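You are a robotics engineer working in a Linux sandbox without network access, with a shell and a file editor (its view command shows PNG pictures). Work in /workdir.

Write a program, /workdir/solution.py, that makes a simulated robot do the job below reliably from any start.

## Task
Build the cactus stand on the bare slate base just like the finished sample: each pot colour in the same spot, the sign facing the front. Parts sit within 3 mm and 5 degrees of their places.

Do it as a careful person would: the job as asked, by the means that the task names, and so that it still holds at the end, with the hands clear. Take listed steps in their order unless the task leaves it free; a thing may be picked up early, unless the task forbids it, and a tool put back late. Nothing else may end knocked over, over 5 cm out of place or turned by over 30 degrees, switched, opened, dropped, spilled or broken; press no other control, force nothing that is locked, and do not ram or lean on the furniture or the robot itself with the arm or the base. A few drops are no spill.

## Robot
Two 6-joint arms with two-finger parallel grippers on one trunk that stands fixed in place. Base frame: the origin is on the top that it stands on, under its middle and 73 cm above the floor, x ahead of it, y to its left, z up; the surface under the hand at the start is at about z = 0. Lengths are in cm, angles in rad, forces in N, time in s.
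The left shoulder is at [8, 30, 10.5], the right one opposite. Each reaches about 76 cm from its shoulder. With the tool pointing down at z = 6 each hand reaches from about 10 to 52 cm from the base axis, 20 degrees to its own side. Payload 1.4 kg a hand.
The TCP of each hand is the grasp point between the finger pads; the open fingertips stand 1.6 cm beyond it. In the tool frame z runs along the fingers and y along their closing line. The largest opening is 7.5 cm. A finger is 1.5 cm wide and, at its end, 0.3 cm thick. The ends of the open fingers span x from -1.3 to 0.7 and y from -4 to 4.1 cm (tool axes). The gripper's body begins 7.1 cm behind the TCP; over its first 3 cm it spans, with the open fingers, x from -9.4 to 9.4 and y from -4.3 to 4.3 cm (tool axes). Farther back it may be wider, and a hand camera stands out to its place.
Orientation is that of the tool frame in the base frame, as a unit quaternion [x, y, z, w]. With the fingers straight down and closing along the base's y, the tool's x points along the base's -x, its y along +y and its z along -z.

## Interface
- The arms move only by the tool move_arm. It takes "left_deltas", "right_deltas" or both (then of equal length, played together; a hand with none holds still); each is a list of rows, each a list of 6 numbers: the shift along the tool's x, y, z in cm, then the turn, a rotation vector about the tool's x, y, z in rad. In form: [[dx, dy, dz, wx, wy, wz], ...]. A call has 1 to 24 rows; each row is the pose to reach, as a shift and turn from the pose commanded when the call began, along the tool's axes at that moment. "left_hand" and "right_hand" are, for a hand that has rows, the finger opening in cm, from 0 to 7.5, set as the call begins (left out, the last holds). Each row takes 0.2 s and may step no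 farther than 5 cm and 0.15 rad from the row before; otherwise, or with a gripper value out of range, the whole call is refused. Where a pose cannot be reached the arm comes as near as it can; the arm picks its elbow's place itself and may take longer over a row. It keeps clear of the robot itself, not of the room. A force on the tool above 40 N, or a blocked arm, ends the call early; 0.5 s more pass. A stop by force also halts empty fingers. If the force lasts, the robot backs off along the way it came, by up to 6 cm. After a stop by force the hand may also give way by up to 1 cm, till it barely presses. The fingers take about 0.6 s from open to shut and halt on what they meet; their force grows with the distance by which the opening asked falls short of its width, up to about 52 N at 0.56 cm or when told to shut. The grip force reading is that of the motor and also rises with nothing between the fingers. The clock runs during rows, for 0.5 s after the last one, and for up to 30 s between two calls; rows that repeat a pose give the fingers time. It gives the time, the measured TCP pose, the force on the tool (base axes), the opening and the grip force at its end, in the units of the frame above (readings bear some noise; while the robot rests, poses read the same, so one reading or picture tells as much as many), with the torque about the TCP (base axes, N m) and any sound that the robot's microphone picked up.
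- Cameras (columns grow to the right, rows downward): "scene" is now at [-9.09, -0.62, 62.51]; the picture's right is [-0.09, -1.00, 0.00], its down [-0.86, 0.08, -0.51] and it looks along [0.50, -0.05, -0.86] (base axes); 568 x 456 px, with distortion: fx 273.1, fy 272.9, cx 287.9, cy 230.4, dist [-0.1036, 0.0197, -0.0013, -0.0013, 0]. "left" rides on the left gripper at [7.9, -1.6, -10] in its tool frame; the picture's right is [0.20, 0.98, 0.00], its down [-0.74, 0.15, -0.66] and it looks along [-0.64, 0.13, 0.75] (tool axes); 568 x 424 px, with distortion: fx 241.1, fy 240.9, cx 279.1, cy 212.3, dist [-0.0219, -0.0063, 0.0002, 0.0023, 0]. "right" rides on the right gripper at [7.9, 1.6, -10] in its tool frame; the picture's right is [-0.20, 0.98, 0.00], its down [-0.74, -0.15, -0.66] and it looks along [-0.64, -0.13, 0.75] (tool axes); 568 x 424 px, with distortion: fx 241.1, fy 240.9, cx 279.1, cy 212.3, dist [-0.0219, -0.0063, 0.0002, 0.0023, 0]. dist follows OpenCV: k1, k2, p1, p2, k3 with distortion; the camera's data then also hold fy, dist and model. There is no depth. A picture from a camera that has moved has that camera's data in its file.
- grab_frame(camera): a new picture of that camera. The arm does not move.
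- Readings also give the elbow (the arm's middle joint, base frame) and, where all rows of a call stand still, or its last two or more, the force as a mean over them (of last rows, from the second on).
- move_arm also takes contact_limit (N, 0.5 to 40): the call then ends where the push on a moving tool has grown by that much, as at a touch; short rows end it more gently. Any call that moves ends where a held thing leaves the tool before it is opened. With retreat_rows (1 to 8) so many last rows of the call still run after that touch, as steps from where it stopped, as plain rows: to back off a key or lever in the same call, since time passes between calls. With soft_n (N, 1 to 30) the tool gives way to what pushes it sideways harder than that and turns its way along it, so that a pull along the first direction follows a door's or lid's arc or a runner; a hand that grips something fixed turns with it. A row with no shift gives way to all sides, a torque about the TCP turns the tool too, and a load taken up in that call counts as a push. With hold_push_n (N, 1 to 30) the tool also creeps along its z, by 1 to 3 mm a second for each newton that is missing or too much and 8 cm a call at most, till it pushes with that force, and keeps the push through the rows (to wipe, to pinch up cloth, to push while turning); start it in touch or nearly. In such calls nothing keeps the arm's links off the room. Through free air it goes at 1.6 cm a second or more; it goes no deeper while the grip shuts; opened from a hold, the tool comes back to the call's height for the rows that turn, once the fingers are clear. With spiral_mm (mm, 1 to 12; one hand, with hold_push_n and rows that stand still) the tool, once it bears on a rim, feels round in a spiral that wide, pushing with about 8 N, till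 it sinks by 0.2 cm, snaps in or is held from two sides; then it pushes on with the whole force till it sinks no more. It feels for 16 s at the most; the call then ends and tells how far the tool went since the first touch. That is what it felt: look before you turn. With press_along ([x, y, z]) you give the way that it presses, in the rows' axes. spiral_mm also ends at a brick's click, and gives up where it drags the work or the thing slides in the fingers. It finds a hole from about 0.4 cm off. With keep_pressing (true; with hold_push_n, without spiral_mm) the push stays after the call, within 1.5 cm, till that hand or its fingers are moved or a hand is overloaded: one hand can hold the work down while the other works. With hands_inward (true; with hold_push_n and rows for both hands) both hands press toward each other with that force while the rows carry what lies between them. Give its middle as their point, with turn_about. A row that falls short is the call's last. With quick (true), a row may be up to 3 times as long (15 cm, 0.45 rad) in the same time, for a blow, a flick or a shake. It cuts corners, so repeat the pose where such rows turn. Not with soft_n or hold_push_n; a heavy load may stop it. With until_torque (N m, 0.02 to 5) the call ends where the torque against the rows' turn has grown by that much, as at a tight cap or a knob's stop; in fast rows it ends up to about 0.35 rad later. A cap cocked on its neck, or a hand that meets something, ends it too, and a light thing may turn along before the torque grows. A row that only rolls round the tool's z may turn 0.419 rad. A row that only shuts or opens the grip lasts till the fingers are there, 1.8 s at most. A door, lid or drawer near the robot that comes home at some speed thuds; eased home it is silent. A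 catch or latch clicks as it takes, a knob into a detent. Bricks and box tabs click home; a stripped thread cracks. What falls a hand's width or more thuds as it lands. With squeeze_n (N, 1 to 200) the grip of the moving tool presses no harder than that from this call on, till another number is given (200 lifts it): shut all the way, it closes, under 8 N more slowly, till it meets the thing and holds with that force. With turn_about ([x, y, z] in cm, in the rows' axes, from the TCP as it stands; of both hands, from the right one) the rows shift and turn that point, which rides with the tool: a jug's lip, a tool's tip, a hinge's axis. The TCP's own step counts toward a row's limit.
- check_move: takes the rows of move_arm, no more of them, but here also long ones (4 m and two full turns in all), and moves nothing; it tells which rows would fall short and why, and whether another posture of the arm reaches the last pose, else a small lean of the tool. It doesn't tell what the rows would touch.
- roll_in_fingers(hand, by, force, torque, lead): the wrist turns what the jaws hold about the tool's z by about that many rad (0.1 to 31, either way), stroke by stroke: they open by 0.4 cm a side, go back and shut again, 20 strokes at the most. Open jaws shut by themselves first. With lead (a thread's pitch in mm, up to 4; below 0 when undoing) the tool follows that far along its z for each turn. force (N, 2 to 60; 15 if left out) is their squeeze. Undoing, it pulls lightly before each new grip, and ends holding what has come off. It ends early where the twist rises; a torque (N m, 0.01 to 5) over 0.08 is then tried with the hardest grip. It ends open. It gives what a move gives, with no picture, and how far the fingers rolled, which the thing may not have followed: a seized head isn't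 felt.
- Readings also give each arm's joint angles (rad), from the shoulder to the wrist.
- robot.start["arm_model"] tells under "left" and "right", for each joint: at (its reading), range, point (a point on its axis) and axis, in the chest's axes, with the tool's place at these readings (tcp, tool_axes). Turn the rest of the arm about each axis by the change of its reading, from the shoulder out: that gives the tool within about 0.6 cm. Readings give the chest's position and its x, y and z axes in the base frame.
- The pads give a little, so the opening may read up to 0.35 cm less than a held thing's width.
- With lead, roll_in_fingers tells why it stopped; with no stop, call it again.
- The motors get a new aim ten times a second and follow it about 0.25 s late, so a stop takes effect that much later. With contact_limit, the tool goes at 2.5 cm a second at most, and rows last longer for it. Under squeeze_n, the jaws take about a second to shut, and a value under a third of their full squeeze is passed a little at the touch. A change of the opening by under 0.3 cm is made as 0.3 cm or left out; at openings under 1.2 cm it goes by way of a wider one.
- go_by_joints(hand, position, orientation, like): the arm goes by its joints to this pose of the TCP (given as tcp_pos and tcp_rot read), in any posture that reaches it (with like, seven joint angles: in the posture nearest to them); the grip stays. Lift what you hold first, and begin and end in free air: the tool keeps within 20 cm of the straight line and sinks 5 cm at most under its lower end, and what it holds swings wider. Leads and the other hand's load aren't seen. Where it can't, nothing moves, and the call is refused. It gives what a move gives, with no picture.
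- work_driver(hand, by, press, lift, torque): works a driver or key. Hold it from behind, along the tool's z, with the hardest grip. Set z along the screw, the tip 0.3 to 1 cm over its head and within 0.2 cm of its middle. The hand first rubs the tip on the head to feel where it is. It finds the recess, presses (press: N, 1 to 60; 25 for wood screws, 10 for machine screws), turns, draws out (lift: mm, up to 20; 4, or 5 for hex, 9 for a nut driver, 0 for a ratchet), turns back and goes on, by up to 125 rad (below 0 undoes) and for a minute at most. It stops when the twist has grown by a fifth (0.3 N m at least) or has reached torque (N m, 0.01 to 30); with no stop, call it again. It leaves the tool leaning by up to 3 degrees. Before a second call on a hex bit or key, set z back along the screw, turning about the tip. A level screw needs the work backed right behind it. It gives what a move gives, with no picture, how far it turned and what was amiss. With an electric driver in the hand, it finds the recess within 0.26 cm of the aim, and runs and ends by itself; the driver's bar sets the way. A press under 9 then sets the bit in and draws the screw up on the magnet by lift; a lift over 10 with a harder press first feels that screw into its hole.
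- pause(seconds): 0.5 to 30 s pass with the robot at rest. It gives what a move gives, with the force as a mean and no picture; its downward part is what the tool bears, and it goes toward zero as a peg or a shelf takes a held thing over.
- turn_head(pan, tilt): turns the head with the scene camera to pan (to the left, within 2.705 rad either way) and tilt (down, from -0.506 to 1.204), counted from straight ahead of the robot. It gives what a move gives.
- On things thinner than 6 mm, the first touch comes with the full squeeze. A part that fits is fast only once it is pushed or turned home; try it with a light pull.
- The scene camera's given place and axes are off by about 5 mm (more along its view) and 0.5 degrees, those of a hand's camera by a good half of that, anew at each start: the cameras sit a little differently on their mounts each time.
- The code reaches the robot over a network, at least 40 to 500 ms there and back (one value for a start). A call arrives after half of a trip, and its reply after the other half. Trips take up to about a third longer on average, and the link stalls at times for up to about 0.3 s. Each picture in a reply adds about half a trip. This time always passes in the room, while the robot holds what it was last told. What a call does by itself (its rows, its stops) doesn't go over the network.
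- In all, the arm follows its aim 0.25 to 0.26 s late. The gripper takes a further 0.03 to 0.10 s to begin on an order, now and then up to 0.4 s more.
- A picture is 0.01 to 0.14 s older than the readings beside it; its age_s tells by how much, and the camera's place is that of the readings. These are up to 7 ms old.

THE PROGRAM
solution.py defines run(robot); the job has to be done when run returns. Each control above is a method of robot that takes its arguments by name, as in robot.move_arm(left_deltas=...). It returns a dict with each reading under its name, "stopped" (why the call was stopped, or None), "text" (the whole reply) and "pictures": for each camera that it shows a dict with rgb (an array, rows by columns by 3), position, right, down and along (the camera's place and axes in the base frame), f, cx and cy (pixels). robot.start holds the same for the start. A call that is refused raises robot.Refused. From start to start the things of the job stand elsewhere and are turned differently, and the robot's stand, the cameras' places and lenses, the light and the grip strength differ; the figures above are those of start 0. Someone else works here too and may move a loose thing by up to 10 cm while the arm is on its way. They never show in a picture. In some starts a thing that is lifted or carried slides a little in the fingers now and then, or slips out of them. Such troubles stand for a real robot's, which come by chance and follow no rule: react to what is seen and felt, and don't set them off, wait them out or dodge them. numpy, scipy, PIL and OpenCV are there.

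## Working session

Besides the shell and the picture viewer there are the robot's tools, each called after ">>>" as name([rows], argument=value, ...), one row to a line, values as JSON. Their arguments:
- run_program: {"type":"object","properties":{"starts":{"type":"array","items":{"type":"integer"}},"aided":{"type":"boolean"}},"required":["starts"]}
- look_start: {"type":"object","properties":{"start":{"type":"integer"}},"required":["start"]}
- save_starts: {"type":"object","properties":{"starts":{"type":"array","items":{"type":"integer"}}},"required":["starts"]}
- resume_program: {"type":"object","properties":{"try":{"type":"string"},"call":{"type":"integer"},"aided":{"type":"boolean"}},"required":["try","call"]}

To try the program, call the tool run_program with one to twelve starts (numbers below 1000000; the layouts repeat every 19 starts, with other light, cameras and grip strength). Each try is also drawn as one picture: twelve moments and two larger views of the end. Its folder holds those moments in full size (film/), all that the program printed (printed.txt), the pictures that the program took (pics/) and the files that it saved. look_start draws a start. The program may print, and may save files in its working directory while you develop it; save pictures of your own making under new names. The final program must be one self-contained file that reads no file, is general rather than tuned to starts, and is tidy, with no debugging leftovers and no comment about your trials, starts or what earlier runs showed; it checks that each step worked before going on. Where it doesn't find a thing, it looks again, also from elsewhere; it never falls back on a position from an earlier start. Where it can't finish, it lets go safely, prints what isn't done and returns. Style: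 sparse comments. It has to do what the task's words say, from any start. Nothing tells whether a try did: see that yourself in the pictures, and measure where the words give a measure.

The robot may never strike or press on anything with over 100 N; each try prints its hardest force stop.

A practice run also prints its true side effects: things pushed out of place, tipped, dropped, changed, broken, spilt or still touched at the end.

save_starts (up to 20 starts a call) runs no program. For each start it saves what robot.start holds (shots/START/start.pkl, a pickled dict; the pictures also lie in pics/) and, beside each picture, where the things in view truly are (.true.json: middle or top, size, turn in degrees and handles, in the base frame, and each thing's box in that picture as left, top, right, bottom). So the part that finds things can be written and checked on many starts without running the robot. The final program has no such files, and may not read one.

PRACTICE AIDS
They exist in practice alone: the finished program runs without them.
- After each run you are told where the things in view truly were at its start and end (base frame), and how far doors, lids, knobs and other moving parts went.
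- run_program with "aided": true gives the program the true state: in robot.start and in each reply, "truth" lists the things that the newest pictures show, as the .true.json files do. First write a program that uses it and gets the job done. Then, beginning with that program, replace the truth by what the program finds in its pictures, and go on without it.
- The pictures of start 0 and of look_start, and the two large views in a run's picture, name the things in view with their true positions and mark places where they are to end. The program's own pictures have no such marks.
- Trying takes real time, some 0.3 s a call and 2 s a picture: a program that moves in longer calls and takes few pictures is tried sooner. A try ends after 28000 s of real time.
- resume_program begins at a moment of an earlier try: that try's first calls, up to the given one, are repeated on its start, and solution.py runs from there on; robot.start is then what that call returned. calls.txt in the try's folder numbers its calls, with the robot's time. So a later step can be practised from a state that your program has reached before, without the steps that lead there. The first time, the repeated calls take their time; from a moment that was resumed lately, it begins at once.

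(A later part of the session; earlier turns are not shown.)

```bash
cd /workdir && cat src/d_arm.py src/e_room.py src/f_calib.py src/g_note.py
```

```text
# ---------------------------------------------------------------- an arm

JOINTS = [0, 1, 3, 4, 5, 6]
FRICTION = np.array([0.007, 0.017, 0.015, 0.011, 0.012, 0.011])
SCATTER = np.array([0.0025, 0.003, 0.004, 0.003, 0.0025, 0.0025])
STIFFNESS = np.array([8000, 8000, 8000, 1000, 1000, 1000])
PLAY = np.array([0.18, 0.05, 0.02, 0.02, 0.1, 0.065]) * DEG
# What the motors don't read: joint offsets, sag under gravity, the tool's seat and the foot's seat.
USUAL = np.r_[np.zeros(6), np.array([0, 0.2, -0.15, 1.6, 2.8, -1]) * DEG, 0.24, 0, -0.1, np.zeros(9)]
UNUSUAL = np.r_[np.array([1, 1, 1, 3, 3, 3, 0.01, 0.5, 0.5, 1.5, 1.5, 1]) * DEG, [0.08] * 3, [0.4 * DEG] * 3,
                0.6, 0.6, 0.08, 0.002, 0.002, 0.015]


class Trouble(Exception):
    pass


class Stopped(Trouble):
    pass


class Arm:
    def __init__(self, robot, name):
        self.robot, self.name, self.side = robot, name, 1 if name == "right" else -1
        start = robot.start
        model = start["arm_model"][name]
        chest = pose(start["chest position"], frame(*start["chest axes"]))
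        self.zero, self.limits = np.array(model["at"])[JOINTS], np.array(model["range"])[JOINTS]
        self.points = apply(chest, np.array(model["point"])[JOINTS])
        self.axes = unit(np.array(model["axis"])[JOINTS]) @ chest[:3, :3].T
        self.home = chest @ pose(model["tcp"], frame(*model["tool_axes"]))
        self.errors, self.friction, self.play = USUAL.copy(), FRICTION.copy(), np.zeros(6)
        self.read(start)
        self.mount = inv(self.told) @ View(start["pictures"][name]).told
        self.aim, self.aim_known = self.motor.copy(), False
        self.lens = View(start["pictures"][name])
        self.lens.rgb = None
        self.opening, self.load, self.taken = self.width, None, None

    def read(self, reply):
        get = {key[len(self.name) + 1:]: value for key, value in reply.items() if key.startswith(self.name)}
        self.told = pose(get["tcp_pos"], Rotation.from_quat(get["tcp_rot"]).as_matrix())
        self.width, self.force = get["gripper_width"], np.array(get["contact_force"], float)
        q = np.array(get["joint angles"])[JOINTS]
        T, J = self.jacobian(q)
        w = np.array([0.05, 0.05, 0.05, 1, 1, 1])
        J, e = J * w[:, None], self.miss(T, self.told) * w
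        self.motor = q + np.linalg.solve(J.T @ J + np.eye(6), J.T @ e)
        self.torque = np.array(get["wrist_torque"])  #DEBUG

    @property
    def q(self):
        """The joints' angles, which trail the motors' by their play."""
        return self.motor - PLAY * self.play

    # kinematics

    def chain(self, q):
        R, p = np.eye(3), np.zeros(3)
        axes, points = np.empty((6, 3)), np.empty((6, 3))
        for i in range(6):
            axes[i], points[i] = R @ self.axes[i], R @ self.points[i] + p
            R = R @ rot(self.axes[i] * (q[i] - self.zero[i]))
            p = points[i] - R @ self.points[i]
        return pose(p, R) @ self.home, axes, points

    def jacobian(self, q):
        T, axes, points = self.chain(q)
        return T, np.vstack([np.cross(axes, T[:3, 3] - points).T, axes.T])

    @staticmethod
    def miss(T, goal):
        return np.r_[goal[:3, 3] - T[:3, 3], rotvec(goal[:3, :3] @ T[:3, :3].T)]

    def tool_at(self, q, errors=None):
        """Where the tool truly is at these joint angles."""
        errors = self.errors if errors is None else errors
        T, axes, points = self.chain(q)
        lever = np.zeros(6)
        for mass, at, last in ((0.5, points[2], 2), (0.5, points[3], 3), (1.0, T[:3, 3] - 10 * T[:3, 2], 6)):
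            d = at - points[:last]
            lever[:last] += mass * (d[:, 0] * axes[:last, 1] - d[:, 1] * axes[:last, 0]) / 30
        T = self.chain(q + errors[:6] + errors[6:12] * lever)[0]
        return pose(errors[18:21], rot(errors[21:])) @ nudge(T, errors[12:18])

    @property
    def tool(self):
        return self.tool_at(self.q)

    def solve(self, goal, q=None, margin=0.035):
        """Joint angles that put the tool at goal, and by how much (cm) they miss it."""
        if q is None:
            away = goal[:3, 3] - 14 * goal[:3, 2] - self.points[0]
            turn = np.arctan2(away[1], away[0])
            roll = wrap(turn - np.arctan2(-goal[0, 1], goal[1, 1]))
            q = np.array([self.side * turn, 0.1, 1.7, 1.1, 1.57, self.side * roll])
        low, high = self.limits[:, 0] + margin, self.limits[:, 1] - margin
        q, w = np.clip(q, low, high), np.array([1, 1, 1, 8, 8, 8])
        for _ in range(25):
            J, e = self.jacobian(q)[1] * w[:, None], self.miss(self.tool_at(q), goal) * w
            step = np.linalg.solve(J.T @ J + 0.2 * np.eye(6), J.T @ e)
            J = J * ~((q <= low) & (step < 0) | (q >= high) & (step > 0))
            step = np.linalg.solve(J.T @ J + 0.2 * np.eye(6), J.T @ e)
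            q = np.clip(q + step * min(1, 0.4 / (np.abs(step).max() + 1e-9)), low, high)
            if np.abs(step).max() < 3e-4:
                break
        return q, np.linalg.norm(e)

    # motion

    def jump(self, q):
        T = self.chain(q)[0]
        self.read(self.robot.go_by_joints(hand=self.name, position=T[:3, 3].tolist(),
                                          orientation=Rotation.from_matrix(T[:3, :3]).as_quat().tolist(),
                                          like=np.insert(q, 2, 0.0).tolist()))
        self.aim, self.aim_known = q.copy(), True

    def send(self, aims, opening=None, check=False, **options):
        """Gives the motors these aims, a row each."""
        if not self.aim_known:
            with contextlib.suppress(self.robot.Refused):
                self.jump(self.motor)
        rows = [self.aim]
        for q in aims:
            step = gap(self.chain(rows[-1])[0], self.chain(q)[0])
            parts = 1 + int(max(np.linalg.norm(step[:3]) / 4.3, np.linalg.norm(step[3:]) / 0.125))
            rows += list(np.linspace(rows[-1], q, parts + 1)[1:])
        if opening is not None:
            self.opening = options[self.name + "_hand"] = float(opening)
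        for k in range(1, len(rows), 24):
            part, origin, motor = rows[k:k + 24], self.chain(self.aim)[0], self.motor
            deltas = {self.name + "_deltas": [gap(origin, self.chain(q)[0]).tolist() for q in part]}
            if check and "would fall short" in self.robot.check_move(**deltas)["text"]:
                note("SHORT", self, text=self.robot.last["text"][:200], first=part[0], last=part[-1])  #DEBUG
                raise Trouble(f"the {self.name} arm would fall short")
            reply = self.robot.move_arm(**deltas, **options)
            self.read(reply)
            for q in part[:-1] + [None]:
                moved = self.motor if q is None else np.clip(motor, q - self.friction, q + self.friction)
                self.play, motor = np.clip(self.play + (moved - motor) / PLAY, -1, 1), moved
            self.aim = part[-1].copy()
            if reply["stopped"] or "out of reach" in reply["text"] or np.abs(self.aim - self.motor).max() > 0.25:
                note("STOP", self, text=str(reply["stopped"]) + str([l for l in reply["text"].split("\n") if "reach" in l]), lag=self.aim - self.motor)  #DEBUG
                self.aim, self.aim_known = self.motor.copy(), False
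                raise Stopped(f"the {self.name} arm stopped: {reply['stopped'] or 'it fell short'}")

    def follow(self, path, opening=None):
        """Takes the joints along a path, leading each by its play and friction."""
        at, motor, aims = self.q, self.motor, []
        for q in path:
            way = np.sign(q - at) * (np.abs(q - at) > 0.0015)
            at, motor = np.where(way, q, at), np.where(way, q + way * PLAY, motor)
            aims.append(np.clip(motor + way * self.friction, self.limits[:, 0] + 0.008, self.limits[:, 1] - 0.008))
        self.send(aims, opening, check=True)

    def line(self, goal, start=None, q=None, pace=1.5):
        """Joint path that takes the tool straight to goal and eases in; None if it is out of reach."""
        start, q = self.tool if start is None else start, self.q if q is None else q
        d = gap(start, goal)
        n = 2 + int(max(np.linalg.norm(d[:3]), np.linalg.norm(d[3:]) * 20) / pace)
        path = []
        for s in 1 - (1 - np.arange(1, n + 1) / n) ** 1.5:
            q, off = self.solve(nudge(start, s * d), q)
            if off > 0.25:
                return None
            path.append(q)
        return path

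    def glide(self, goal, pace=1.5, opening=None):
        path = self.line(goal, pace=pace)
        if path is None:
            raise Trouble(f"the {self.name} hand can't reach there")
        self.follow(path, opening)

    def error(self, goal, where):
        """The shift and turn that would bring the tool to goal, at the pose where and along its axes."""
        return gap(where, goal @ inv(self.tool) @ where)

    def correct(self, error, where, tolerance):
        """One small step, by those joints that do more good than their jerks do harm."""
        _, axes, points = self.chain(self.q)
        R = where[:3, :3]
        J = np.hstack([np.cross(axes, where[:3, 3] - points) @ R, axes @ R]).T / tolerance[:, None]
        e, noise = error / tolerance, (J ** 2).sum(0) * SCATTER ** 2
        best = (np.inf, None)
        for used in itertools.product((False, True), repeat=6):
            used, step = np.array(used), np.zeros(6)
            if used.any():
                A = J[:, used]
                step[used] = np.linalg.solve(A.T @ A + 2500 * np.eye(used.sum()), A.T @ e)
                free = np.clip(self.q + step, self.limits[:, 0] + 0.02, self.limits[:, 1] - 0.02) - self.q
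                step = np.where(used, free, 0)
                best = min(best, (((e - J @ step) ** 2).sum() + noise[used].sum(), step), key=lambda b: b[0])
        self.step(best[1])

    def step(self, step):
        way, before, idle = np.sign(step), self.motor, 0.6 * (self.aim - self.motor)
        step = step + PLAY * (way - self.play) * np.abs(way)
        self.send([before + np.where(way, step + way * self.friction, np.clip(idle, -self.friction / 2, self.friction / 2))])
        lag = (self.aim - self.motor) * way
        learn = np.where((self.motor - before) * way > 0.0015, 0.15, 0.5) * np.abs(way)
        self.friction = np.clip(self.friction + learn * (lag - self.friction), 0.6 * FRICTION, 1.6 * FRICTION)
        STEPS.append((self.name, step, self.motor - before, self.aim - before, idle))  #DEBUG

    def settle(self, goal, where, tolerance, steps=8):
        """Brings the tool to goal within tolerance (cm and degrees, at the pose where)."""
        tolerance = np.array(tolerance, float) * [1, 1, 1, DEG, DEG, DEG]
        for k in range(steps + 1):
            error = self.error(goal, where)
            size = np.abs(error / tolerance).max()
            if size < 1 + 0.08 * k or k == steps:
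                note("settle", self, k=k, e=error * [1, 1, 1, 57, 57, 57])  #DEBUG
                return size
            self.correct(error, where, tolerance)

    def levers(self, point):
        """How far a point that rides with the tool rises for a radian of each joint."""
        _, axes, points = self.chain(self.q)
        return np.cross(axes, point - points)[:, 2]

    def bearing(self, point, force):
        """What the motors' aims must add to press that point straight down with a force."""
        levers = self.levers(point)
        return -levers * force / STIFFNESS - np.sign(levers[1]) * self.friction * np.eye(6)[1]

    def grip(self, opening, **options):
        self.send([self.motor] * (3 if opening else 8), opening, **options)

    def picture(self):
        view = View(self.robot.grab_frame(camera=self.name)["pictures"][self.name])
        view.T = self.tool @ self.mount
        return view

    def fingers(self):
        return Body(gripper_shape(self.side, round(self.width, 2)), inv(self.mount), rides=True)

    def as_body(self):
        """The hand and forearm where they are now, as something to keep clear of and to see past."""
        T = self.tool
        S = copy.copy(gripper_shape(self.side, round(self.width, 2)))
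        balls = arm_points(self, self.q, self.width, None)
        balls = balls[(balls[:, 3] > 1) | (np.arange(len(balls)) % 7 == 0)]
        P = apply(inv(T), balls[:, :3])
        S.blocks = np.c_[P, P, np.maximum(balls[:, 3], 1.0)]
        S.radius = np.linalg.norm(P - S.centre, axis=1).max() + 4
        return Body(S, T)


# ---------------------------------------------------------------- keeping clear of things

OVERHEAD = 7.0
FOOT = ConvexHull(np.vstack([rectangle((-3.6, 3.6), (-10, 10), 0), circle(0, 0, 6.4, 3.6, 8)])).equations


@functools.lru_cache(64)
def hand_points(side, opening):
    """Points that cover the hand, in the tool's frame, each with a radius."""
    fingers, body = Shape((1, 1, 1)), Shape((1, 1, 1))
    fingers.solids = gripper_shape(side, opening).solids[:4]
    body.box((-9.2, 0.7), (-4.2, 4.2), (-8.3, -6.9))
    body.box((-9, -7), (-2.5, 2.5), (-10.4, -8.3))
    wrist = [(-4.4, 0, z, 3.3) for z in (-11, -13.5, -16)]
    camera = [(8.4, 1.8 * side, -11.2, 2.1)] + [(x, 0.2 * side * x, -11.5, 1.8) for x in (0, 2, 4, 6)]
    return np.vstack([np.pad(fingers.skin(0.7), ((0, 0), (0, 1))),
                      np.pad(body.skin(0.9), ((0, 0), (0, 1)), constant_values=0.2), wrist, camera])


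@functools.lru_cache(64)
def load_points(shape):
    return shape.skin(0.6)


def post_shape(radius, height):
    S = block_shape((-radius, radius), (-radius, radius), (0, height))
    S.blocks = np.array([[0, 0, 0, 0, 0, max(height - radius, 0), radius]], float)
    return S


def distance(points, bodies):
    """Least distance from balls (x, y, z, radius) to the bodies' blocks."""
    least = 6.0
    for b in bodies:
        P = (points[:, :3] - b.T[:3, 3]) @ b.T[:3, :3]
        near = np.linalg.norm(P - b.shape.centre, axis=1) - points[:, 3] < b.shape.radius + least
        if near.any():
            B, P = b.shape.blocks, P[near, None]
            out = np.maximum(B[:, :3] - P, P - B[:, 3:6])
            d = np.linalg.norm(np.maximum(out, 0), axis=2) + np.minimum(out.max(2), 0)
            least = min(least, (d - B[:, 6] - points[near, 3:]).min())
    return least


def arm_points(arm, q, opening, load):
    """Balls that cover the hand, the forearm and a load (shape, pose in the tool's frame)."""
    T, joints = arm.tool_at(q), arm.chain(q)[2]
    balls = hand_points(arm.side, round(opening, 1))
    if load is not None:
        balls = np.vstack([balls, np.pad(apply(load[1], load_points(load[0])), ((0, 0), (0, 1)))])
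    links = np.vstack([np.linspace(joints[2], joints[3], 8), (joints[3] + joints[4]) / 2, joints[4]])
    return np.vstack([np.c_[apply(T, balls[:, :3]), balls[:, 3]], np.c_[links, np.full(len(links), 4.0)]])


def own_room(arm, q, opening):
    """Room to the zones round its leaning pole, its upper arm and its feet that the robot keeps a hand out of."""
    balls = hand_points(arm.side, round(opening, 1))
    T, _, joints = arm.chain(q)
    P, upper = apply(T, balls[:, :3]), joints[2] - joints[1]
    along = np.clip((P - joints[1]) @ upper / (upper @ upper), 0, 1)
    foot = (np.c_[P[:, 0], np.abs(P[:, 1]), P[:, 2]] - np.abs(joints[0]) * [1, 1, 0]) @ FOOT[:, :3].T + FOOT[:, 3]
    return (np.min([np.hypot(P[:, 0] + 0.145 * P[:, 2], P[:, 1]) - 5.4,
                    np.linalg.norm(P - joints[1] - along[:, None] * upper, axis=1) - 4.85,
                    foot.max(1) - 2.0], 0) - balls[:, 3]).min()


def clearance(arm, q, bodies, opening, load=None, floor=0.0):
    balls = arm_points(arm, q, opening, load)
    return min(distance(balls, bodies), (balls[:, 2] - balls[:, 3]).min() - floor, 3 * own_room(arm, q, opening))


def resample(arm, corners, step, turn):
    """Joint path through corners in steps of about so many cm or rad, slow at both ends."""
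    path = np.vstack([corners[:1]] + [np.linspace(a, b, 9)[1:] for a, b in zip(corners, corners[1:])])
    poses = [arm.chain(q)[0] for q in path]
    gaps = np.array([gap(a, b) for a, b in zip(poses, poses[1:])])
    length = np.maximum(np.linalg.norm(gaps[:, :3], axis=1) / step, np.linalg.norm(gaps[:, 3:], axis=1) / turn)
    length = np.r_[0, np.cumsum(length + 1e-6)]
    n = int(length[-1]) + 3
    pace = np.minimum(1, np.minimum(np.arange(1, n + 1) / 2, np.arange(n, 0, -1) / 3))
    at = np.cumsum(pace) / pace.sum() * length[-1]
    return np.array([np.interp(at, length, path[:, j]) for j in range(6)]).T


def route(arm, start, goal, bodies, opening, load, margin):
    """Corners of a joint path from start to goal that keeps the margin, over the top if need be."""
    def room(q):
        return clearance(arm, q, bodies, opening, load)

    def lowest(q):
        balls = arm_points(arm, q, opening, load)
        return (balls[:, 2] - balls[:, 3]).min()

    def climb(q, height, back):
        T, out = arm.tool_at(q), [q]
        rise = height - T[2, 3]
        for s in np.linspace(0, 1, 2 + int(rise / 4))[1:] if rise > 0.5 else ():
            way = EZ - back * (T[:3, 2] - T[2, 2] * EZ)
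            out.append(arm.solve(shifted(T, s * rise * way), out[-1])[0])
        return out

    ends = [(arm.tool_at(q)[:3, 3], room(q), lowest(q)) for q in (start, goal)]
    top = max(end[0][2] for end in ends)
    best = (-9, None)
    for height in [0, top, top + 3] + [h for h in (9, 12, 15, 18, 21, 24, 28, 32) if h > top + 4]:
        for back in (0, 0.7, -0.8) if height else (0,):
            corners = climb(start, height, back) + climb(goal, height, back)[::-1]
            worst = 9
            for q in resample(arm, corners, 1.2, 0.08):
                at = arm.tool_at(q)[:3, 3]
                need = min([margin] + [0.7 * free - 0.1 + 0.1 * np.linalg.norm(at - p) for p, free, _ in ends])
                high = min([OVERHEAD] + [low - 1 + 0.7 * np.linalg.norm((at - p)[:2]) for p, _, low in ends])
                worst = min(worst, room(q) - need, lowest(q) - high)
                if worst < best[0]:
                    break
            if worst >= 0:
                return corners
            best = max(best, (worst, corners), key=lambda b: b[0])
    return best[1] if best[0] > -0.5 * margin else None


# ---------------------------------------------------------------- calibration

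def looking_at(arm, target, axes, span, below=20 * DEG):
    """Tool pose whose camera has the target at that span, below the fingers."""
    ray = axes @ arm.mount[:3, :3] @ np.array([0, -np.sin(below), np.cos(below)])
    return pose(target - span * ray - axes @ arm.mount[:3, 3], axes)


def seat_camera(arm, views):
    """Finds where the camera sits, from how it shows the fingers."""
    found = []
    for view in views:
        fingers = arm.fingers()
        if search(view, [fingers], (), spread(0.3, 0.05), False, 0.7, 2, 14) > 0.5:
            found.append(fingers.T[:3, 3])
    if found:
        arm.mount = inv(pose(np.median(found, 0), arm.mount[:3, :3].T))


class Calibration:
    """Fits an arm's errors to where its camera was seen to be over the base."""
    NOISE = np.diag(np.r_[[0.04] * 3, [0.12 * DEG] * 3] ** 2)

    def __init__(self, arm, base):
        self.arm, self.base, self.shots, self.H = arm, base.copy(), [], np.diag(1 / UNUSUAL ** 2)

    def slopes(self, q):
        T, *near = [inv(self.base) @ self.arm.tool_at(q, self.arm.errors + d) @ self.arm.mount
                    for d in np.eye(25, 24, -1) * 1e-5]
        return T, np.array([gap(T, N) for N in near]).T / 1e-5

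    def doubt(self, q):
        J = self.slopes(q)[1]
        return J @ np.linalg.solve(self.H, J.T) + self.NOISE

    def choose(self, candidates, count):
        slopes, H, chosen = [self.slopes(q)[1] for q in candidates], self.H.copy(), []
        W = np.linalg.inv(self.NOISE)
        for _ in range(min(count, len(candidates))):
            gain = [-np.inf if k in chosen else np.linalg.slogdet(H + J.T @ W @ J)[1] for k, J in enumerate(slopes)]
            chosen.append(int(np.argmax(gain)))
            H += slopes[chosen[-1]].T @ W @ slopes[chosen[-1]]
        return [candidates[k] for k in chosen]

    def add(self, camera, cov):
        self.shots.append((self.arm.q, camera, np.linalg.inv(cov + self.NOISE)))
        for again in (0, 1, 1):
            self.H, pull, self.misfits = np.diag(1 / UNUSUAL ** 2), (USUAL - self.arm.errors) / UNUSUAL ** 2, []
            for q, seen, W in self.shots:
                T, J = self.slopes(q)
                e = gap(T, seen)
                self.misfits.append(np.sqrt(e @ W @ e))
                W = W / (1 + (self.misfits[-1] / 8) ** 2 * again)
                self.H, pull = self.H + J.T @ W @ J, pull + J.T @ W @ e
            self.arm.errors = self.arm.errors + np.linalg.solve(self.H, pull)


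#DEBUG>
import pickle, time
np.set_printoptions(precision=2, suppress=True, linewidth=200)
LOG = []; STEPS = []; OUT = open('log.txt', 'w')
def note(tag, arm=None, view=None, bodies=(), **kw):
    rec = dict(tag=tag, kw=kw, arm=arm and arm.name)
    if arm is not None:
        rec.update(q=arm.q.copy(), aim=arm.aim.copy(), tool=arm.tool, mount=arm.mount.copy(), width=arm.width, play=arm.play.copy(), errors=arm.errors.copy(), force=arm.force, torque=arm.torque, motor=arm.motor.copy())
    if view is not None:
        rec.update(rgb=view.rgb.astype(np.uint8), cam=(view.f, view.c, view.dist, view.told, view.T.copy()),
                   bodies=[(b.name, b.T.copy(), b.rides, b.seen, b.shown) for b in bodies], load=arm and arm.load and (arm.load.name, arm.load.T.copy()))
    LOG.append(rec)
    def f(v):
        try: return np.array2string(np.asarray(v, float).round(2), separator=',').replace(' ', '')
        except Exception: return str(v)
    print(len(LOG) - 1, tag, arm.name[0] if arm else '', *[f'{k}={f(v)}' for k, v in kw.items()], file=OUT, flush=True)
def dump():
    pickle.dump(LOG, open('log.pkl', 'wb')); pickle.dump(STEPS, open('steps.pkl', 'wb'))
#<DEBUG
```

```bash
cd /workdir && cat src/h_bench.py src/i_survey.py src/j_place.py
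```

```text
# ---------------------------------------------------------------- the bench: what is where, and getting about

class Bench:
    def __init__(self, robot):
        self.robot = robot
        self.arms = self.left, self.right = Arm(robot, "left"), Arm(robot, "right")
        self.things, self.built, self.calibrated = {}, {}, []
        self.furniture = [Body(post_shape(2.3, 70), pose(R=rot(-0.145 * EY))), Body(post_shape(4.5, 5), pose())]
        self.furniture += [Body(post_shape(4.5, 16), flat_pose(*arm.points[0, :2], 0)) for arm in self.arms]

    @property
    def base(self):
        return self.things["base"]

    def loose(self, shape):
        return [b for b in self.things.values() if b.shape is shape and b not in self.built.values()]

    def obstacles(self, *skip):
        return self.furniture + [b for b in self.things.values() if b not in skip]

    def other(self, arm):
        return self.arms[arm is self.left]

    def travel(self, arm, goal, margin=1.5, opening=None, alone=True):
        """Goes to joint angles around everything known; if alone, the other arm is parked first."""
        if alone:
            self.park(self.other(arm))
        load = arm.load and (arm.load.shape, arm.mount @ arm.load.T)
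        bodies = self.obstacles() + [self.other(arm).as_body()]
        corners = route(arm, arm.q, goal, bodies, max(arm.width, opening or 0), load, margin)
        if corners is None:
            raise Trouble(f"no free way for the {arm.name} hand")
        arm.follow(resample(arm, corners, *((2.5, 0.09) if load else (3.5, 0.11))), opening)

    def vantage(self, arm, subjects, spans, hiders=(), margin=2.5):
        """Joint angles at which the camera, with open fingers, tells most about where the subjects are."""
        partner = self.other(arm).as_body()
        fingers = Body(gripper_shape(arm.side, 7.5), inv(arm.mount), rides=True)
        scene = list(dict.fromkeys([fingers, partner, *subjects, *hiders, *self.things.values()]))
        centre = np.mean([apply(b.T, b.shape.centre) for b in subjects], 0)
        away, view, best = centre - arm.points[0], copy.copy(arm.lens), (np.inf, None)
        for turn, lean, span in itertools.product(range(-100, 101, 20), (15, 30, 45), spans):
            axes = tool_axes(np.arctan2(away[1], away[0]) + turn * DEG, lean * DEG)
            q, off = arm.solve(looking_at(arm, centre, axes, span, 16 * DEG), margin=0.08)
            if off > 3 or clearance(arm, q, self.obstacles(), 7.5, floor=3) < margin \
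                    or clearance(arm, q, [partner], 7.5) < 5:
                continue
            view.T, cost = arm.tool_at(q) @ arm.mount, 0.002 * np.abs(q - arm.q).max()
            for b in subjects:
                e = outline(view, b, scene, 0.5)
                J = edge_slopes(view, b, e)[0] * (np.minimum(e["size"] / 3, 1.5) * np.where(e["kind"] == CREASE, 0.2, 1))[:, None] ** 0.5
                doubt = np.diag(np.linalg.inv(J.T @ J + spread(1, 10)))
                cost += np.sqrt(doubt[:3].sum() + 16 * doubt[3:].sum() * (b.shape is not POT))
            best = min(best, (cost, q), key=lambda b: b[0])
        return best[1]

    @staticmethod
    def rest(arm):
        return np.array([-0.85, -0.35, 1.75, 1.45, 1.57, 0.0])

    def park(self, arm):
        if np.abs(arm.q - self.rest(arm)).max() > 0.2:
            self.travel(arm, self.rest(arm), 2.0, alone=False)

    def clear_view(self):
        for arm in self.arms:
            back = arm.solve(pose(arm.points[0] * [1, 1, 0] + [22, 0, 15], tool_axes(0, 5 * DEG)), arm.q)[0]
            arm.follow(resample(arm, [arm.q, back, self.rest(arm)], 3.5, 0.11))

    def calibrate(self, arm):
        """Learns an arm's errors from pictures of the bare base; true if enough of them showed it."""
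        base, arm.errors = self.base, USUAL.copy()
        cal, centre = Calibration(arm, base.T), apply(base.T, BASE_TOP * EZ)
        away = centre - arm.points[0]
        heading, candidates = np.arctan2(away[1], away[0]), []
        for turn, lean, bend, span in itertools.product((0, -45, 45, -95, 95), (-10, 10, 30), (5, 25, 40), (19, 25)):
            axes = rot(EZ * heading) @ rot(-EY * bend * DEG) @ tool_axes(turn * DEG, lean * DEG)
            goal = looking_at(arm, centre, axes, span)
            if goal[2, 3] > 7:
                q, off = arm.solve(goal, margin=0.1)
                if off < 0.1 and clearance(arm, q, self.obstacles(), 7.5, floor=2.5) > 3:
                    candidates.append(q)
        plan, views = cal.choose(candidates, 8), []
        while plan:
            q = plan.pop(int(np.argmin([np.abs(q - arm.q).max() for q in plan])))
            self.travel(arm, q, 3.0, 7.5)
            view = arm.picture()
            if not views:
                seat_camera(arm, [view])
                view.T = arm.tool @ arm.mount
            views.append(view)
            info = np.linalg.inv(cal.doubt(arm.q) * 1.5 + np.linalg.inv(spread(0.1, 0.3)))
            others = [arm.fingers()] + [b for b in self.things.values() if b is not base]
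            score = search(view, [base], others, info, True, 0.85, 12, 24 if len(cal.shots) > 2 else 48)
            if score > 0.7:
                cal.add(inv(base.T) @ view.T, view.cov)
            note("calibrate", arm, view, [base], score=score, misfits=cal.shots and cal.misfits)
            if len(views) - len(cal.shots) > 3:
                break
        return len(cal.shots) > 4


# ---------------------------------------------------------------- finding the parts and reading the sample

POT_PLACES = [("pot", level, side) for level in (2, 1, 0) for side in (1, -1)]
PLACES = [("panel", 1), ("panel", -1), ("board", 0), ("board", 1), ("board", 2)] + POT_PLACES + [("sign",)]


def pocket(stand, place):
    _, level, side = place
    return nudge(stand, [SLOT_X + STEP_X[level], side * POCKET_Y, BASE_TOP + STEP_Z[level] + BOARD_TOP - POCKET, 0, 0, 0])


def apart(A, B):
    return np.linalg.norm(A[:2, 3] - B[:2, 3])


class Survey(Bench):
    def __init__(self, robot):
        super().__init__(robot)
        self.count, self.wanted, self.empty = 0, {}, []

    def add(self, name, shape, T):
        if shape in (PANEL, BOARD, POT):
            self.count += 1
            name = f"{name} {self.count}"
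        body = self.things[name] = Body(shape, T, name=name)
        return body

    def due(self, what):
        return [place for place in PLACES if place[0] == what and place not in self.built]

    def overviews(self):
        """Pictures of the table from more and more places."""
        for arm in self.arms:
            self.park(arm)
        for pan, tilt in ((-0.15, 0.95), (-0.45, 0.85), (0.2, 1.05)):
            self.robot.turn_head(pan=pan, tilt=tilt)
            yield View(self.robot.grab_frame(camera="scene")["pictures"]["scene"]), []
        for arm, turn in itertools.product(self.calibrated, (0, 40, 75)):
            axes = tool_axes(arm.side * turn * DEG, 30 * DEG)
            self.travel(arm, arm.solve(pose(arm.points[0] * [1, 1, 0] + 22 * rot(EZ * arm.side * turn * DEG)[:, 0] + 27 * EZ, axes))[0], 2.5, 7.5)
            yield arm.picture(), [arm.fingers()]

    @staticmethod
    def covered(view, point, bodies):
        return not view.inside(view.project(point), 8) or hidden(view, apply(inv(view.T), [point]), bodies)[0]

    def chart_fixtures(self, chart):
        if "rack" not in self.things:
            for _, T in chart.find(rack_pattern(), 40, 0.58)[:1]:
                self.add("rack", RACK, T)
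                self.furniture.append(Body(POSTER, nudge(T, [7.7, 13.8, 0, 0, 0.48, 0])))
                for y in (RACK_Y, -RACK_Y):
                    self.add("panel", PANEL, nudge(T, [0, y, RACK_TOP, 0, 0, 0]))
        if "holder" not in self.things:
            for _, T in chart.find(holder_pattern(), 40, 0.62)[:1]:
                self.add("holder", HOLDER, T)
                self.add("sign", SIGN, shifted(T, HOLDER_FLOOR * EZ))

    def chart_base(self, chart):
        panels, levels = ([place[1] for place in self.built if place[0] == what] for what in ("panel", "board"))
        for score, T in chart.find(stand_pattern(panels, levels), 60, 0.45 if self.built else 0.68):
            if "base" not in self.things:
                self.add("base", BASE, T)
            elif apart(T, self.base.T) > 13 or "sample" in self.things and apart(T, self.things["sample"].T) < 6:
                continue
            elif apart(T, self.base.T) > 1.5 or abs(yaw_of(inv(T) @ self.base.T)) > 6 * DEG:
                shift = T @ inv(self.base.T)
                for b in [self.base, *self.built.values()]:
                    b.T = shift @ b.T
            else:
                return
            if not self.built:
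                search(chart.view, [self.base], (), spread([0.3, 0.3, 0.01], [0.01, 0.01, 2]), False, 0.6, 0)
                self.base.info = None
            return

    def chart_loose(self, view, hiders, name, shape, found, count):
        """Takes the best finds as the loose parts of a kind; what was known of one that hasn't moved is kept."""
        hiders = hiders + [arm.as_body() for arm in self.arms if not hiders]
        old = self.loose(shape)
        screens = hiders + [b for b in self.things.values() if b not in old]
        kept = [b for b in old if b.tint is not None or not b.missed and self.covered(view, b.T[:3, 3] + EZ, screens)]
        for b in old:
            if b not in kept:
                del self.things[b.name]
        for _, T in sorted(found, key=lambda f: 0.3 * sum(s is shape and apart(f[1], E) < 1.5 for s, E in self.empty) - f[0]):
            top = T[:3, 3] + (POT_TOP if shape is POT else BOARD_TOP) * EZ
            if len(kept) < count and not self.covered(view, top, hiders + list(self.things.values())) \
                    and distance(np.r_[T[:3, 3], 0.8][None], self.obstacles()) > 0 \
                    and sum(s is shape and apart(T, E) < 1.5 for s, E in self.empty) < 2:
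                same = [b for b in old if b not in kept and not b.missed and apart(b.T, T) < 1.5 and
                        (shape is POT or abs(np.sin(yaw_of(inv(T) @ b.T))) < 0.15)]
                kept.append(same[0] if same else self.add(name, shape, T))
                self.things[kept[-1].name] = kept[-1]

    def chart_sample(self, chart):
        known = [b for b in self.things.values() if b.shape not in (SAMPLE, POT)]
        for _, T in chart.find(stand_pattern((1, -1), (0, 1, 2)), 60, 0.42):
            if distance(np.c_[apply(T, circle(0, 0, 0.5, 4, 8)), np.ones(8)], known) > 0:
                if "sample" not in self.things or apart(T, self.things["sample"].T) > 2:
                    self.add("sample", SAMPLE, T)
                return

    def survey(self, *needs):
        """Looks over the table until the needed things are there: names, or shapes that places are due for."""
        for view, hiders in self.overviews():
            chart, boards = Chart(view), len(self.due("board")) - self.holding(BOARD)
            self.chart_fixtures(chart)
            self.chart_base(chart)
            found = chart.find(board_pattern(), 90, 0.42)
            self.chart_loose(view, hiders, "board", BOARD, [f for f in found if f[0] > 0.49], boards)
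            self.chart_sample(chart)
            self.chart_loose(view, hiders, "board", BOARD, found, boards)
            pots = len(self.due("pot")) - self.holding(POT)
            self.chart_loose(view, hiders, "pot", POT, chart.find_pots(0.45), pots and pots + 2)
            note("survey", None, view, [b for b in self.things.values()], things=[(b.name, *b.T[:2, 3].round(1).tolist(), round(yaw_of(b.T) / DEG)) for b in self.things.values()])  #DEBUG
            missing = [name for name in needs if name not in self.things]
            missing += ["a board"] * (len(self.loose(BOARD)) < boards) + ["a pot"] * (len(self.loose(POT)) < pots)
            if not missing:
                return
        raise Trouble(f"{' and '.join(missing)} can't be found")

    def base_stayed(self):
        view, seen = next(self.overviews())[0], Body(BASE, self.base.T.copy())
        score = search(view, [seen], (), spread([0.3, 0.3, 0.01], [0.01, 0.01, 2]), False, 0.6, 0)
        note("stayed", None, view, [seen], score=score, d=gap(self.base.T, seen.T) * [1, 1, 1, 57, 57, 57])  #DEBUG
        return score > 0.45 and np.linalg.norm(gap(self.base.T, seen.T) * [1, 1, 1, 8, 8, 8]) < 0.6

    def holding(self, shape):
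        return sum(bool(arm.load) and arm.load.shape is shape for arm in self.arms)

    def nearest_arms(self, T):
        return sorted(self.arms, key=lambda arm: np.linalg.norm(T[:2, 3] - arm.points[0, :2]))

    def face(self, stand, skip=0):
        """Puts a hand's camera before a stand, and gives that arm."""
        found = []
        for arm, turn, lean, span in itertools.product(self.calibrated, (0, 15, -15, 30, -30), (30, 22, 38), (26, 31)):
            axes = tool_axes(yaw_of(stand) + turn * DEG, lean * DEG)
            q, off = arm.solve(looking_at(arm, apply(stand, 7.5 * EZ), axes, span, 22 * DEG), margin=0.08)
            if off < 1 and clearance(arm, q, self.obstacles(), 7.5, floor=4) > 3:
                found.append((abs(turn) / 15 + abs(lean - 30) / 8 + span / 4 + abs(q[0]), arm, q))
        if not found:
            raise Trouble("no hand can look at the stand from the front")
        _, arm, q = sorted(found, key=lambda f: f[0])[min(3 * skip, len(found) - 1)]
        self.travel(arm, q, 2.5, 7.5)
        return arm

    def read_sample(self):
        """Notes which colour of pot stands in each place."""
        for attempt in range(4):
            sample = self.things["sample"]
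            arm = self.face(sample.T, attempt)
            view, before = arm.picture(), sample.T
            score = search(view, [sample], [arm.fingers()], spread([1, 1, 0.3], [0.7, 0.7, 3.5]), False, 0.8, 8, 32)
            sample.info = None
            pots = [Body(POT, pocket(sample.T, place), name="pot") for place in POT_PLACES]
            tints = np.array([pot_tint(view, pot) for pot in pots])
            note("sample", arm, view, [sample] + pots, score=score, d=gap(before, sample.T), tints=tints)  #DEBUG
            if score > 0.6 and pdist(tints).min() > 0.2:
                self.wanted = dict(zip(POT_PLACES, tints))
                return
            sample.T = before
            self.survey("sample")
        raise Trouble("the sample can't be read")

    def inspect_pots(self):
        """Looks closely at what may be pots, for their colours, until there are enough."""
        for _ in range(12):
            known = [b for b in self.loose(POT) if b.tint is not None]
            pending = [b for b in self.loose(POT) if b.tint is None]
            if len(known) >= len(self.due("pot")) - self.holding(POT):
                for b in pending:
                    del self.things[b.name]
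                return
            if not pending:
                self.survey()
                continue
            group = [b for b in pending[:6 - len(known)] if apart(b.T, pending[0].T) < 11] or pending[:1]
            for arm in self.nearest_arms(pending[0].T):
                q = self.vantage(arm, group, (20, 25))
                if q is not None:
                    self.travel(arm, q, 2.0, 7.5)
                    self.inspect(arm, pending)
                    break
            if pending[0].tint is None:
                self.empty.append((POT, self.things.pop(pending[0].name).T))
        raise Trouble("not all pots can be found")

    def inspect(self, arm, pots):
        view = arm.picture()
        for pot in pots:
            before, others = pot.T, [arm.fingers()] + [b for b in self.things.values() if b is not pot]
            near = np.linalg.norm(pot.in_camera(view)[:3, 3]) < 33
            if near and len(outline(view, pot, others, 0.5)["P"]) > 0.85 * len(POT.points(inv(pot.in_camera(view))[:3, 3])[0]):
                score = search(view, [pot], others, spread([0.6, 0.6, 0.25], [0.1, 0.1, 0.01]), False, 0.85, 4, 20)
                note("inspect " + pot.name, arm, view, [pot], score=score, d=gap(before, pot.T)[:3], tint=pot_tint(view, pot), planted=planted(view, pot))  #DEBUG
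                pot.info = None
                if score > 0.55 and score + min(planted(view, pot), 0.3) > 0.8 and \
                        all(apart(pot.T, b.T) > 1.8 for b in self.loose(POT) if b.tint is not None):
                    pot.tint, pot.missed = pot_tint(view, pot), 0
                else:
                    pot.T = before

    def pot_for(self, place):
        """The loose pot that matches the sample's pot in that place."""
        self.inspect_pots()
        places, pots = self.due("pot"), self.loose(POT)
        rows, columns = linear_sum_assignment(cdist([self.wanted[p] for p in places], [b.tint for b in pots]) ** 2)
        return pots[columns[list(rows).index(places.index(place))]]


# ---------------------------------------------------------------- putting a part in its place

class Placing:
    def __init__(self, job, arm, place, turn):
        self.job, self.arm, self.place, self.turn = job, arm, place, turn
        self.kind = KINDS[arm.load.shape]
        self.aside = self.kind.width < 1

    def seat(self, rise=0.0):
        return self.job.seat(self.place) @ flat_pose(0, 0, self.turn, rise)

    def goal(self, rise):
        """The tool's pose with the part so far above its seat."""
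        return self.seat(rise) @ inv(self.arm.mount @ self.arm.load.T)

    def entry(self, rise=0.0):
        return self.seat(rise) @ pose(self.kind.entry)

    def error(self):
        """Where the part's leading end is, from its seat."""
        return gap(self.entry(), self.job.held(self.arm).T @ pose(self.kind.entry))

    def look(self, doubt=0.1):
        found = self.job.watch_stand(self.arm, doubt)
        if found and self.aside:
            self.job.watch_aside(self.arm)
        return found

    def above(self, rim, rise):
        """The pose from which the shoulder alone brings the part down onto a rim."""
        q = self.arm.solve(self.goal(rim), self.arm.q)[0]
        q[1] += rise / self.arm.levers(self.entry(rim)[:3, 3])[1]
        return self.arm.tool_at(q)

    def tell(self, tag):  #DEBUG
        note(tag, self.arm, e=self.error() * [1, 1, 1, 57, 57, 57], f=self.arm.force)  #DEBUG

    def arrive(self):
        job, arm, helper = self.job, self.arm, self.job.other(self.arm)
        job.attempt = (arm, self.goal(0))
        job.travel(arm, arm.solve(self.goal(self.kind.rims[0] + 1.5))[0])
        if not job.watch_stand(arm, 1.0):
            raise Trouble("the stand isn't where it was")
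        if self.aside:
            q = job.vantage(helper, [job.held(arm), job.base], (24, 30, 36))
            job.travel(helper, q, 2.5, 7.5, alone=False)
            job.watch_aside(arm)

    def align(self, rim):
        arm, tolerance = self.arm, np.array(self.kind.put)
        arm.glide(self.above(rim, 0.35), 0.7)
        for _ in range(3):
            self.look()
            if arm.settle(self.above(rim, 0.25), self.entry(rim), 1.3 * tolerance, 0) < 1:
                return True
            left = arm.settle(self.above(rim, 0.25), self.entry(rim), tolerance)
        return left < 4

    def tap(self, rim):
        """Lets the part down onto a rim, ever more firmly; true if it goes past."""
        arm, point = self.arm, self.entry(rim)[:3, 3]
        q = arm.motor.copy()
        q[1] -= (self.error()[2] - rim) / arm.levers(point)[1]
        for forces in ((0, 1.5), (3, 4), (5.5, 7)):
            arm.send([q + arm.bearing(point, force) for force in forces])
            self.tell("tap")  #DEBUG
            if self.error()[2] < rim - 0.22 - 0.025 * forces[1]:
                return True
        return False

    def press(self):
        """Pushes the part home; true if it is seen to sit there."""
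        arm, point = self.arm, self.entry()[:3, 3]
        for force in (4, 9):
            path = arm.line(self.goal(0), pace=0.3)
            if path is None:
                return False
            arm.send([q + arm.bearing(point, f) for q, f in zip(path, np.linspace(1, force, len(path)))])
            self.look()
            self.tell("press")  #DEBUG
            e = self.error()
            if e[2] + np.abs(e[3:5]) @ self.kind.reach < 0.2:
                return True
        return False

    def release(self):
        job, arm = self.job, self.arm
        part = job.built[self.place] = job.let_go(arm, self.seat())
        view = arm.picture()
        job.watch_stand(arm, 0.3, view)
        seen = Body(part.shape, part.T.copy(), name=part.name)
        others = [arm.fingers()] + [b for b in job.things.values() if b is not part]
        score = search(view, [seen], others, spread(0.15, [2, 2, 0.01 if part.shape is POT else 1]), False, 0.75, 2, 14)
        note("placed " + part.name, arm, view, [seen], score=score, d=gap(part.T, seen.T) * [1, 1, 1, 57, 57, 57], n=seen.shown)  #DEBUG

    def run(self):
        arm = self.arm
        self.arrive()
        snapshot(self.job, "hover", P=self)  #DEBUG
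        for _ in range(10):
            rims = [rim for rim in self.kind.rims if self.error()[2] > rim - 0.45] or self.kind.rims[-1:]
            if self.error()[2] < rims[0] + 0.1:
                arm.glide(shifted(arm.tool, (rims[0] + 0.35 - self.error()[2]) * EZ), 0.4)
            aligned = self.align(rims[0])
            self.tell("aligned")  #DEBUG
            if aligned and self.tap(rims[0]) and len(rims) == 1 and self.press():
                return self.release()
        raise Trouble(f"the {arm.load.name} doesn't go in")
```

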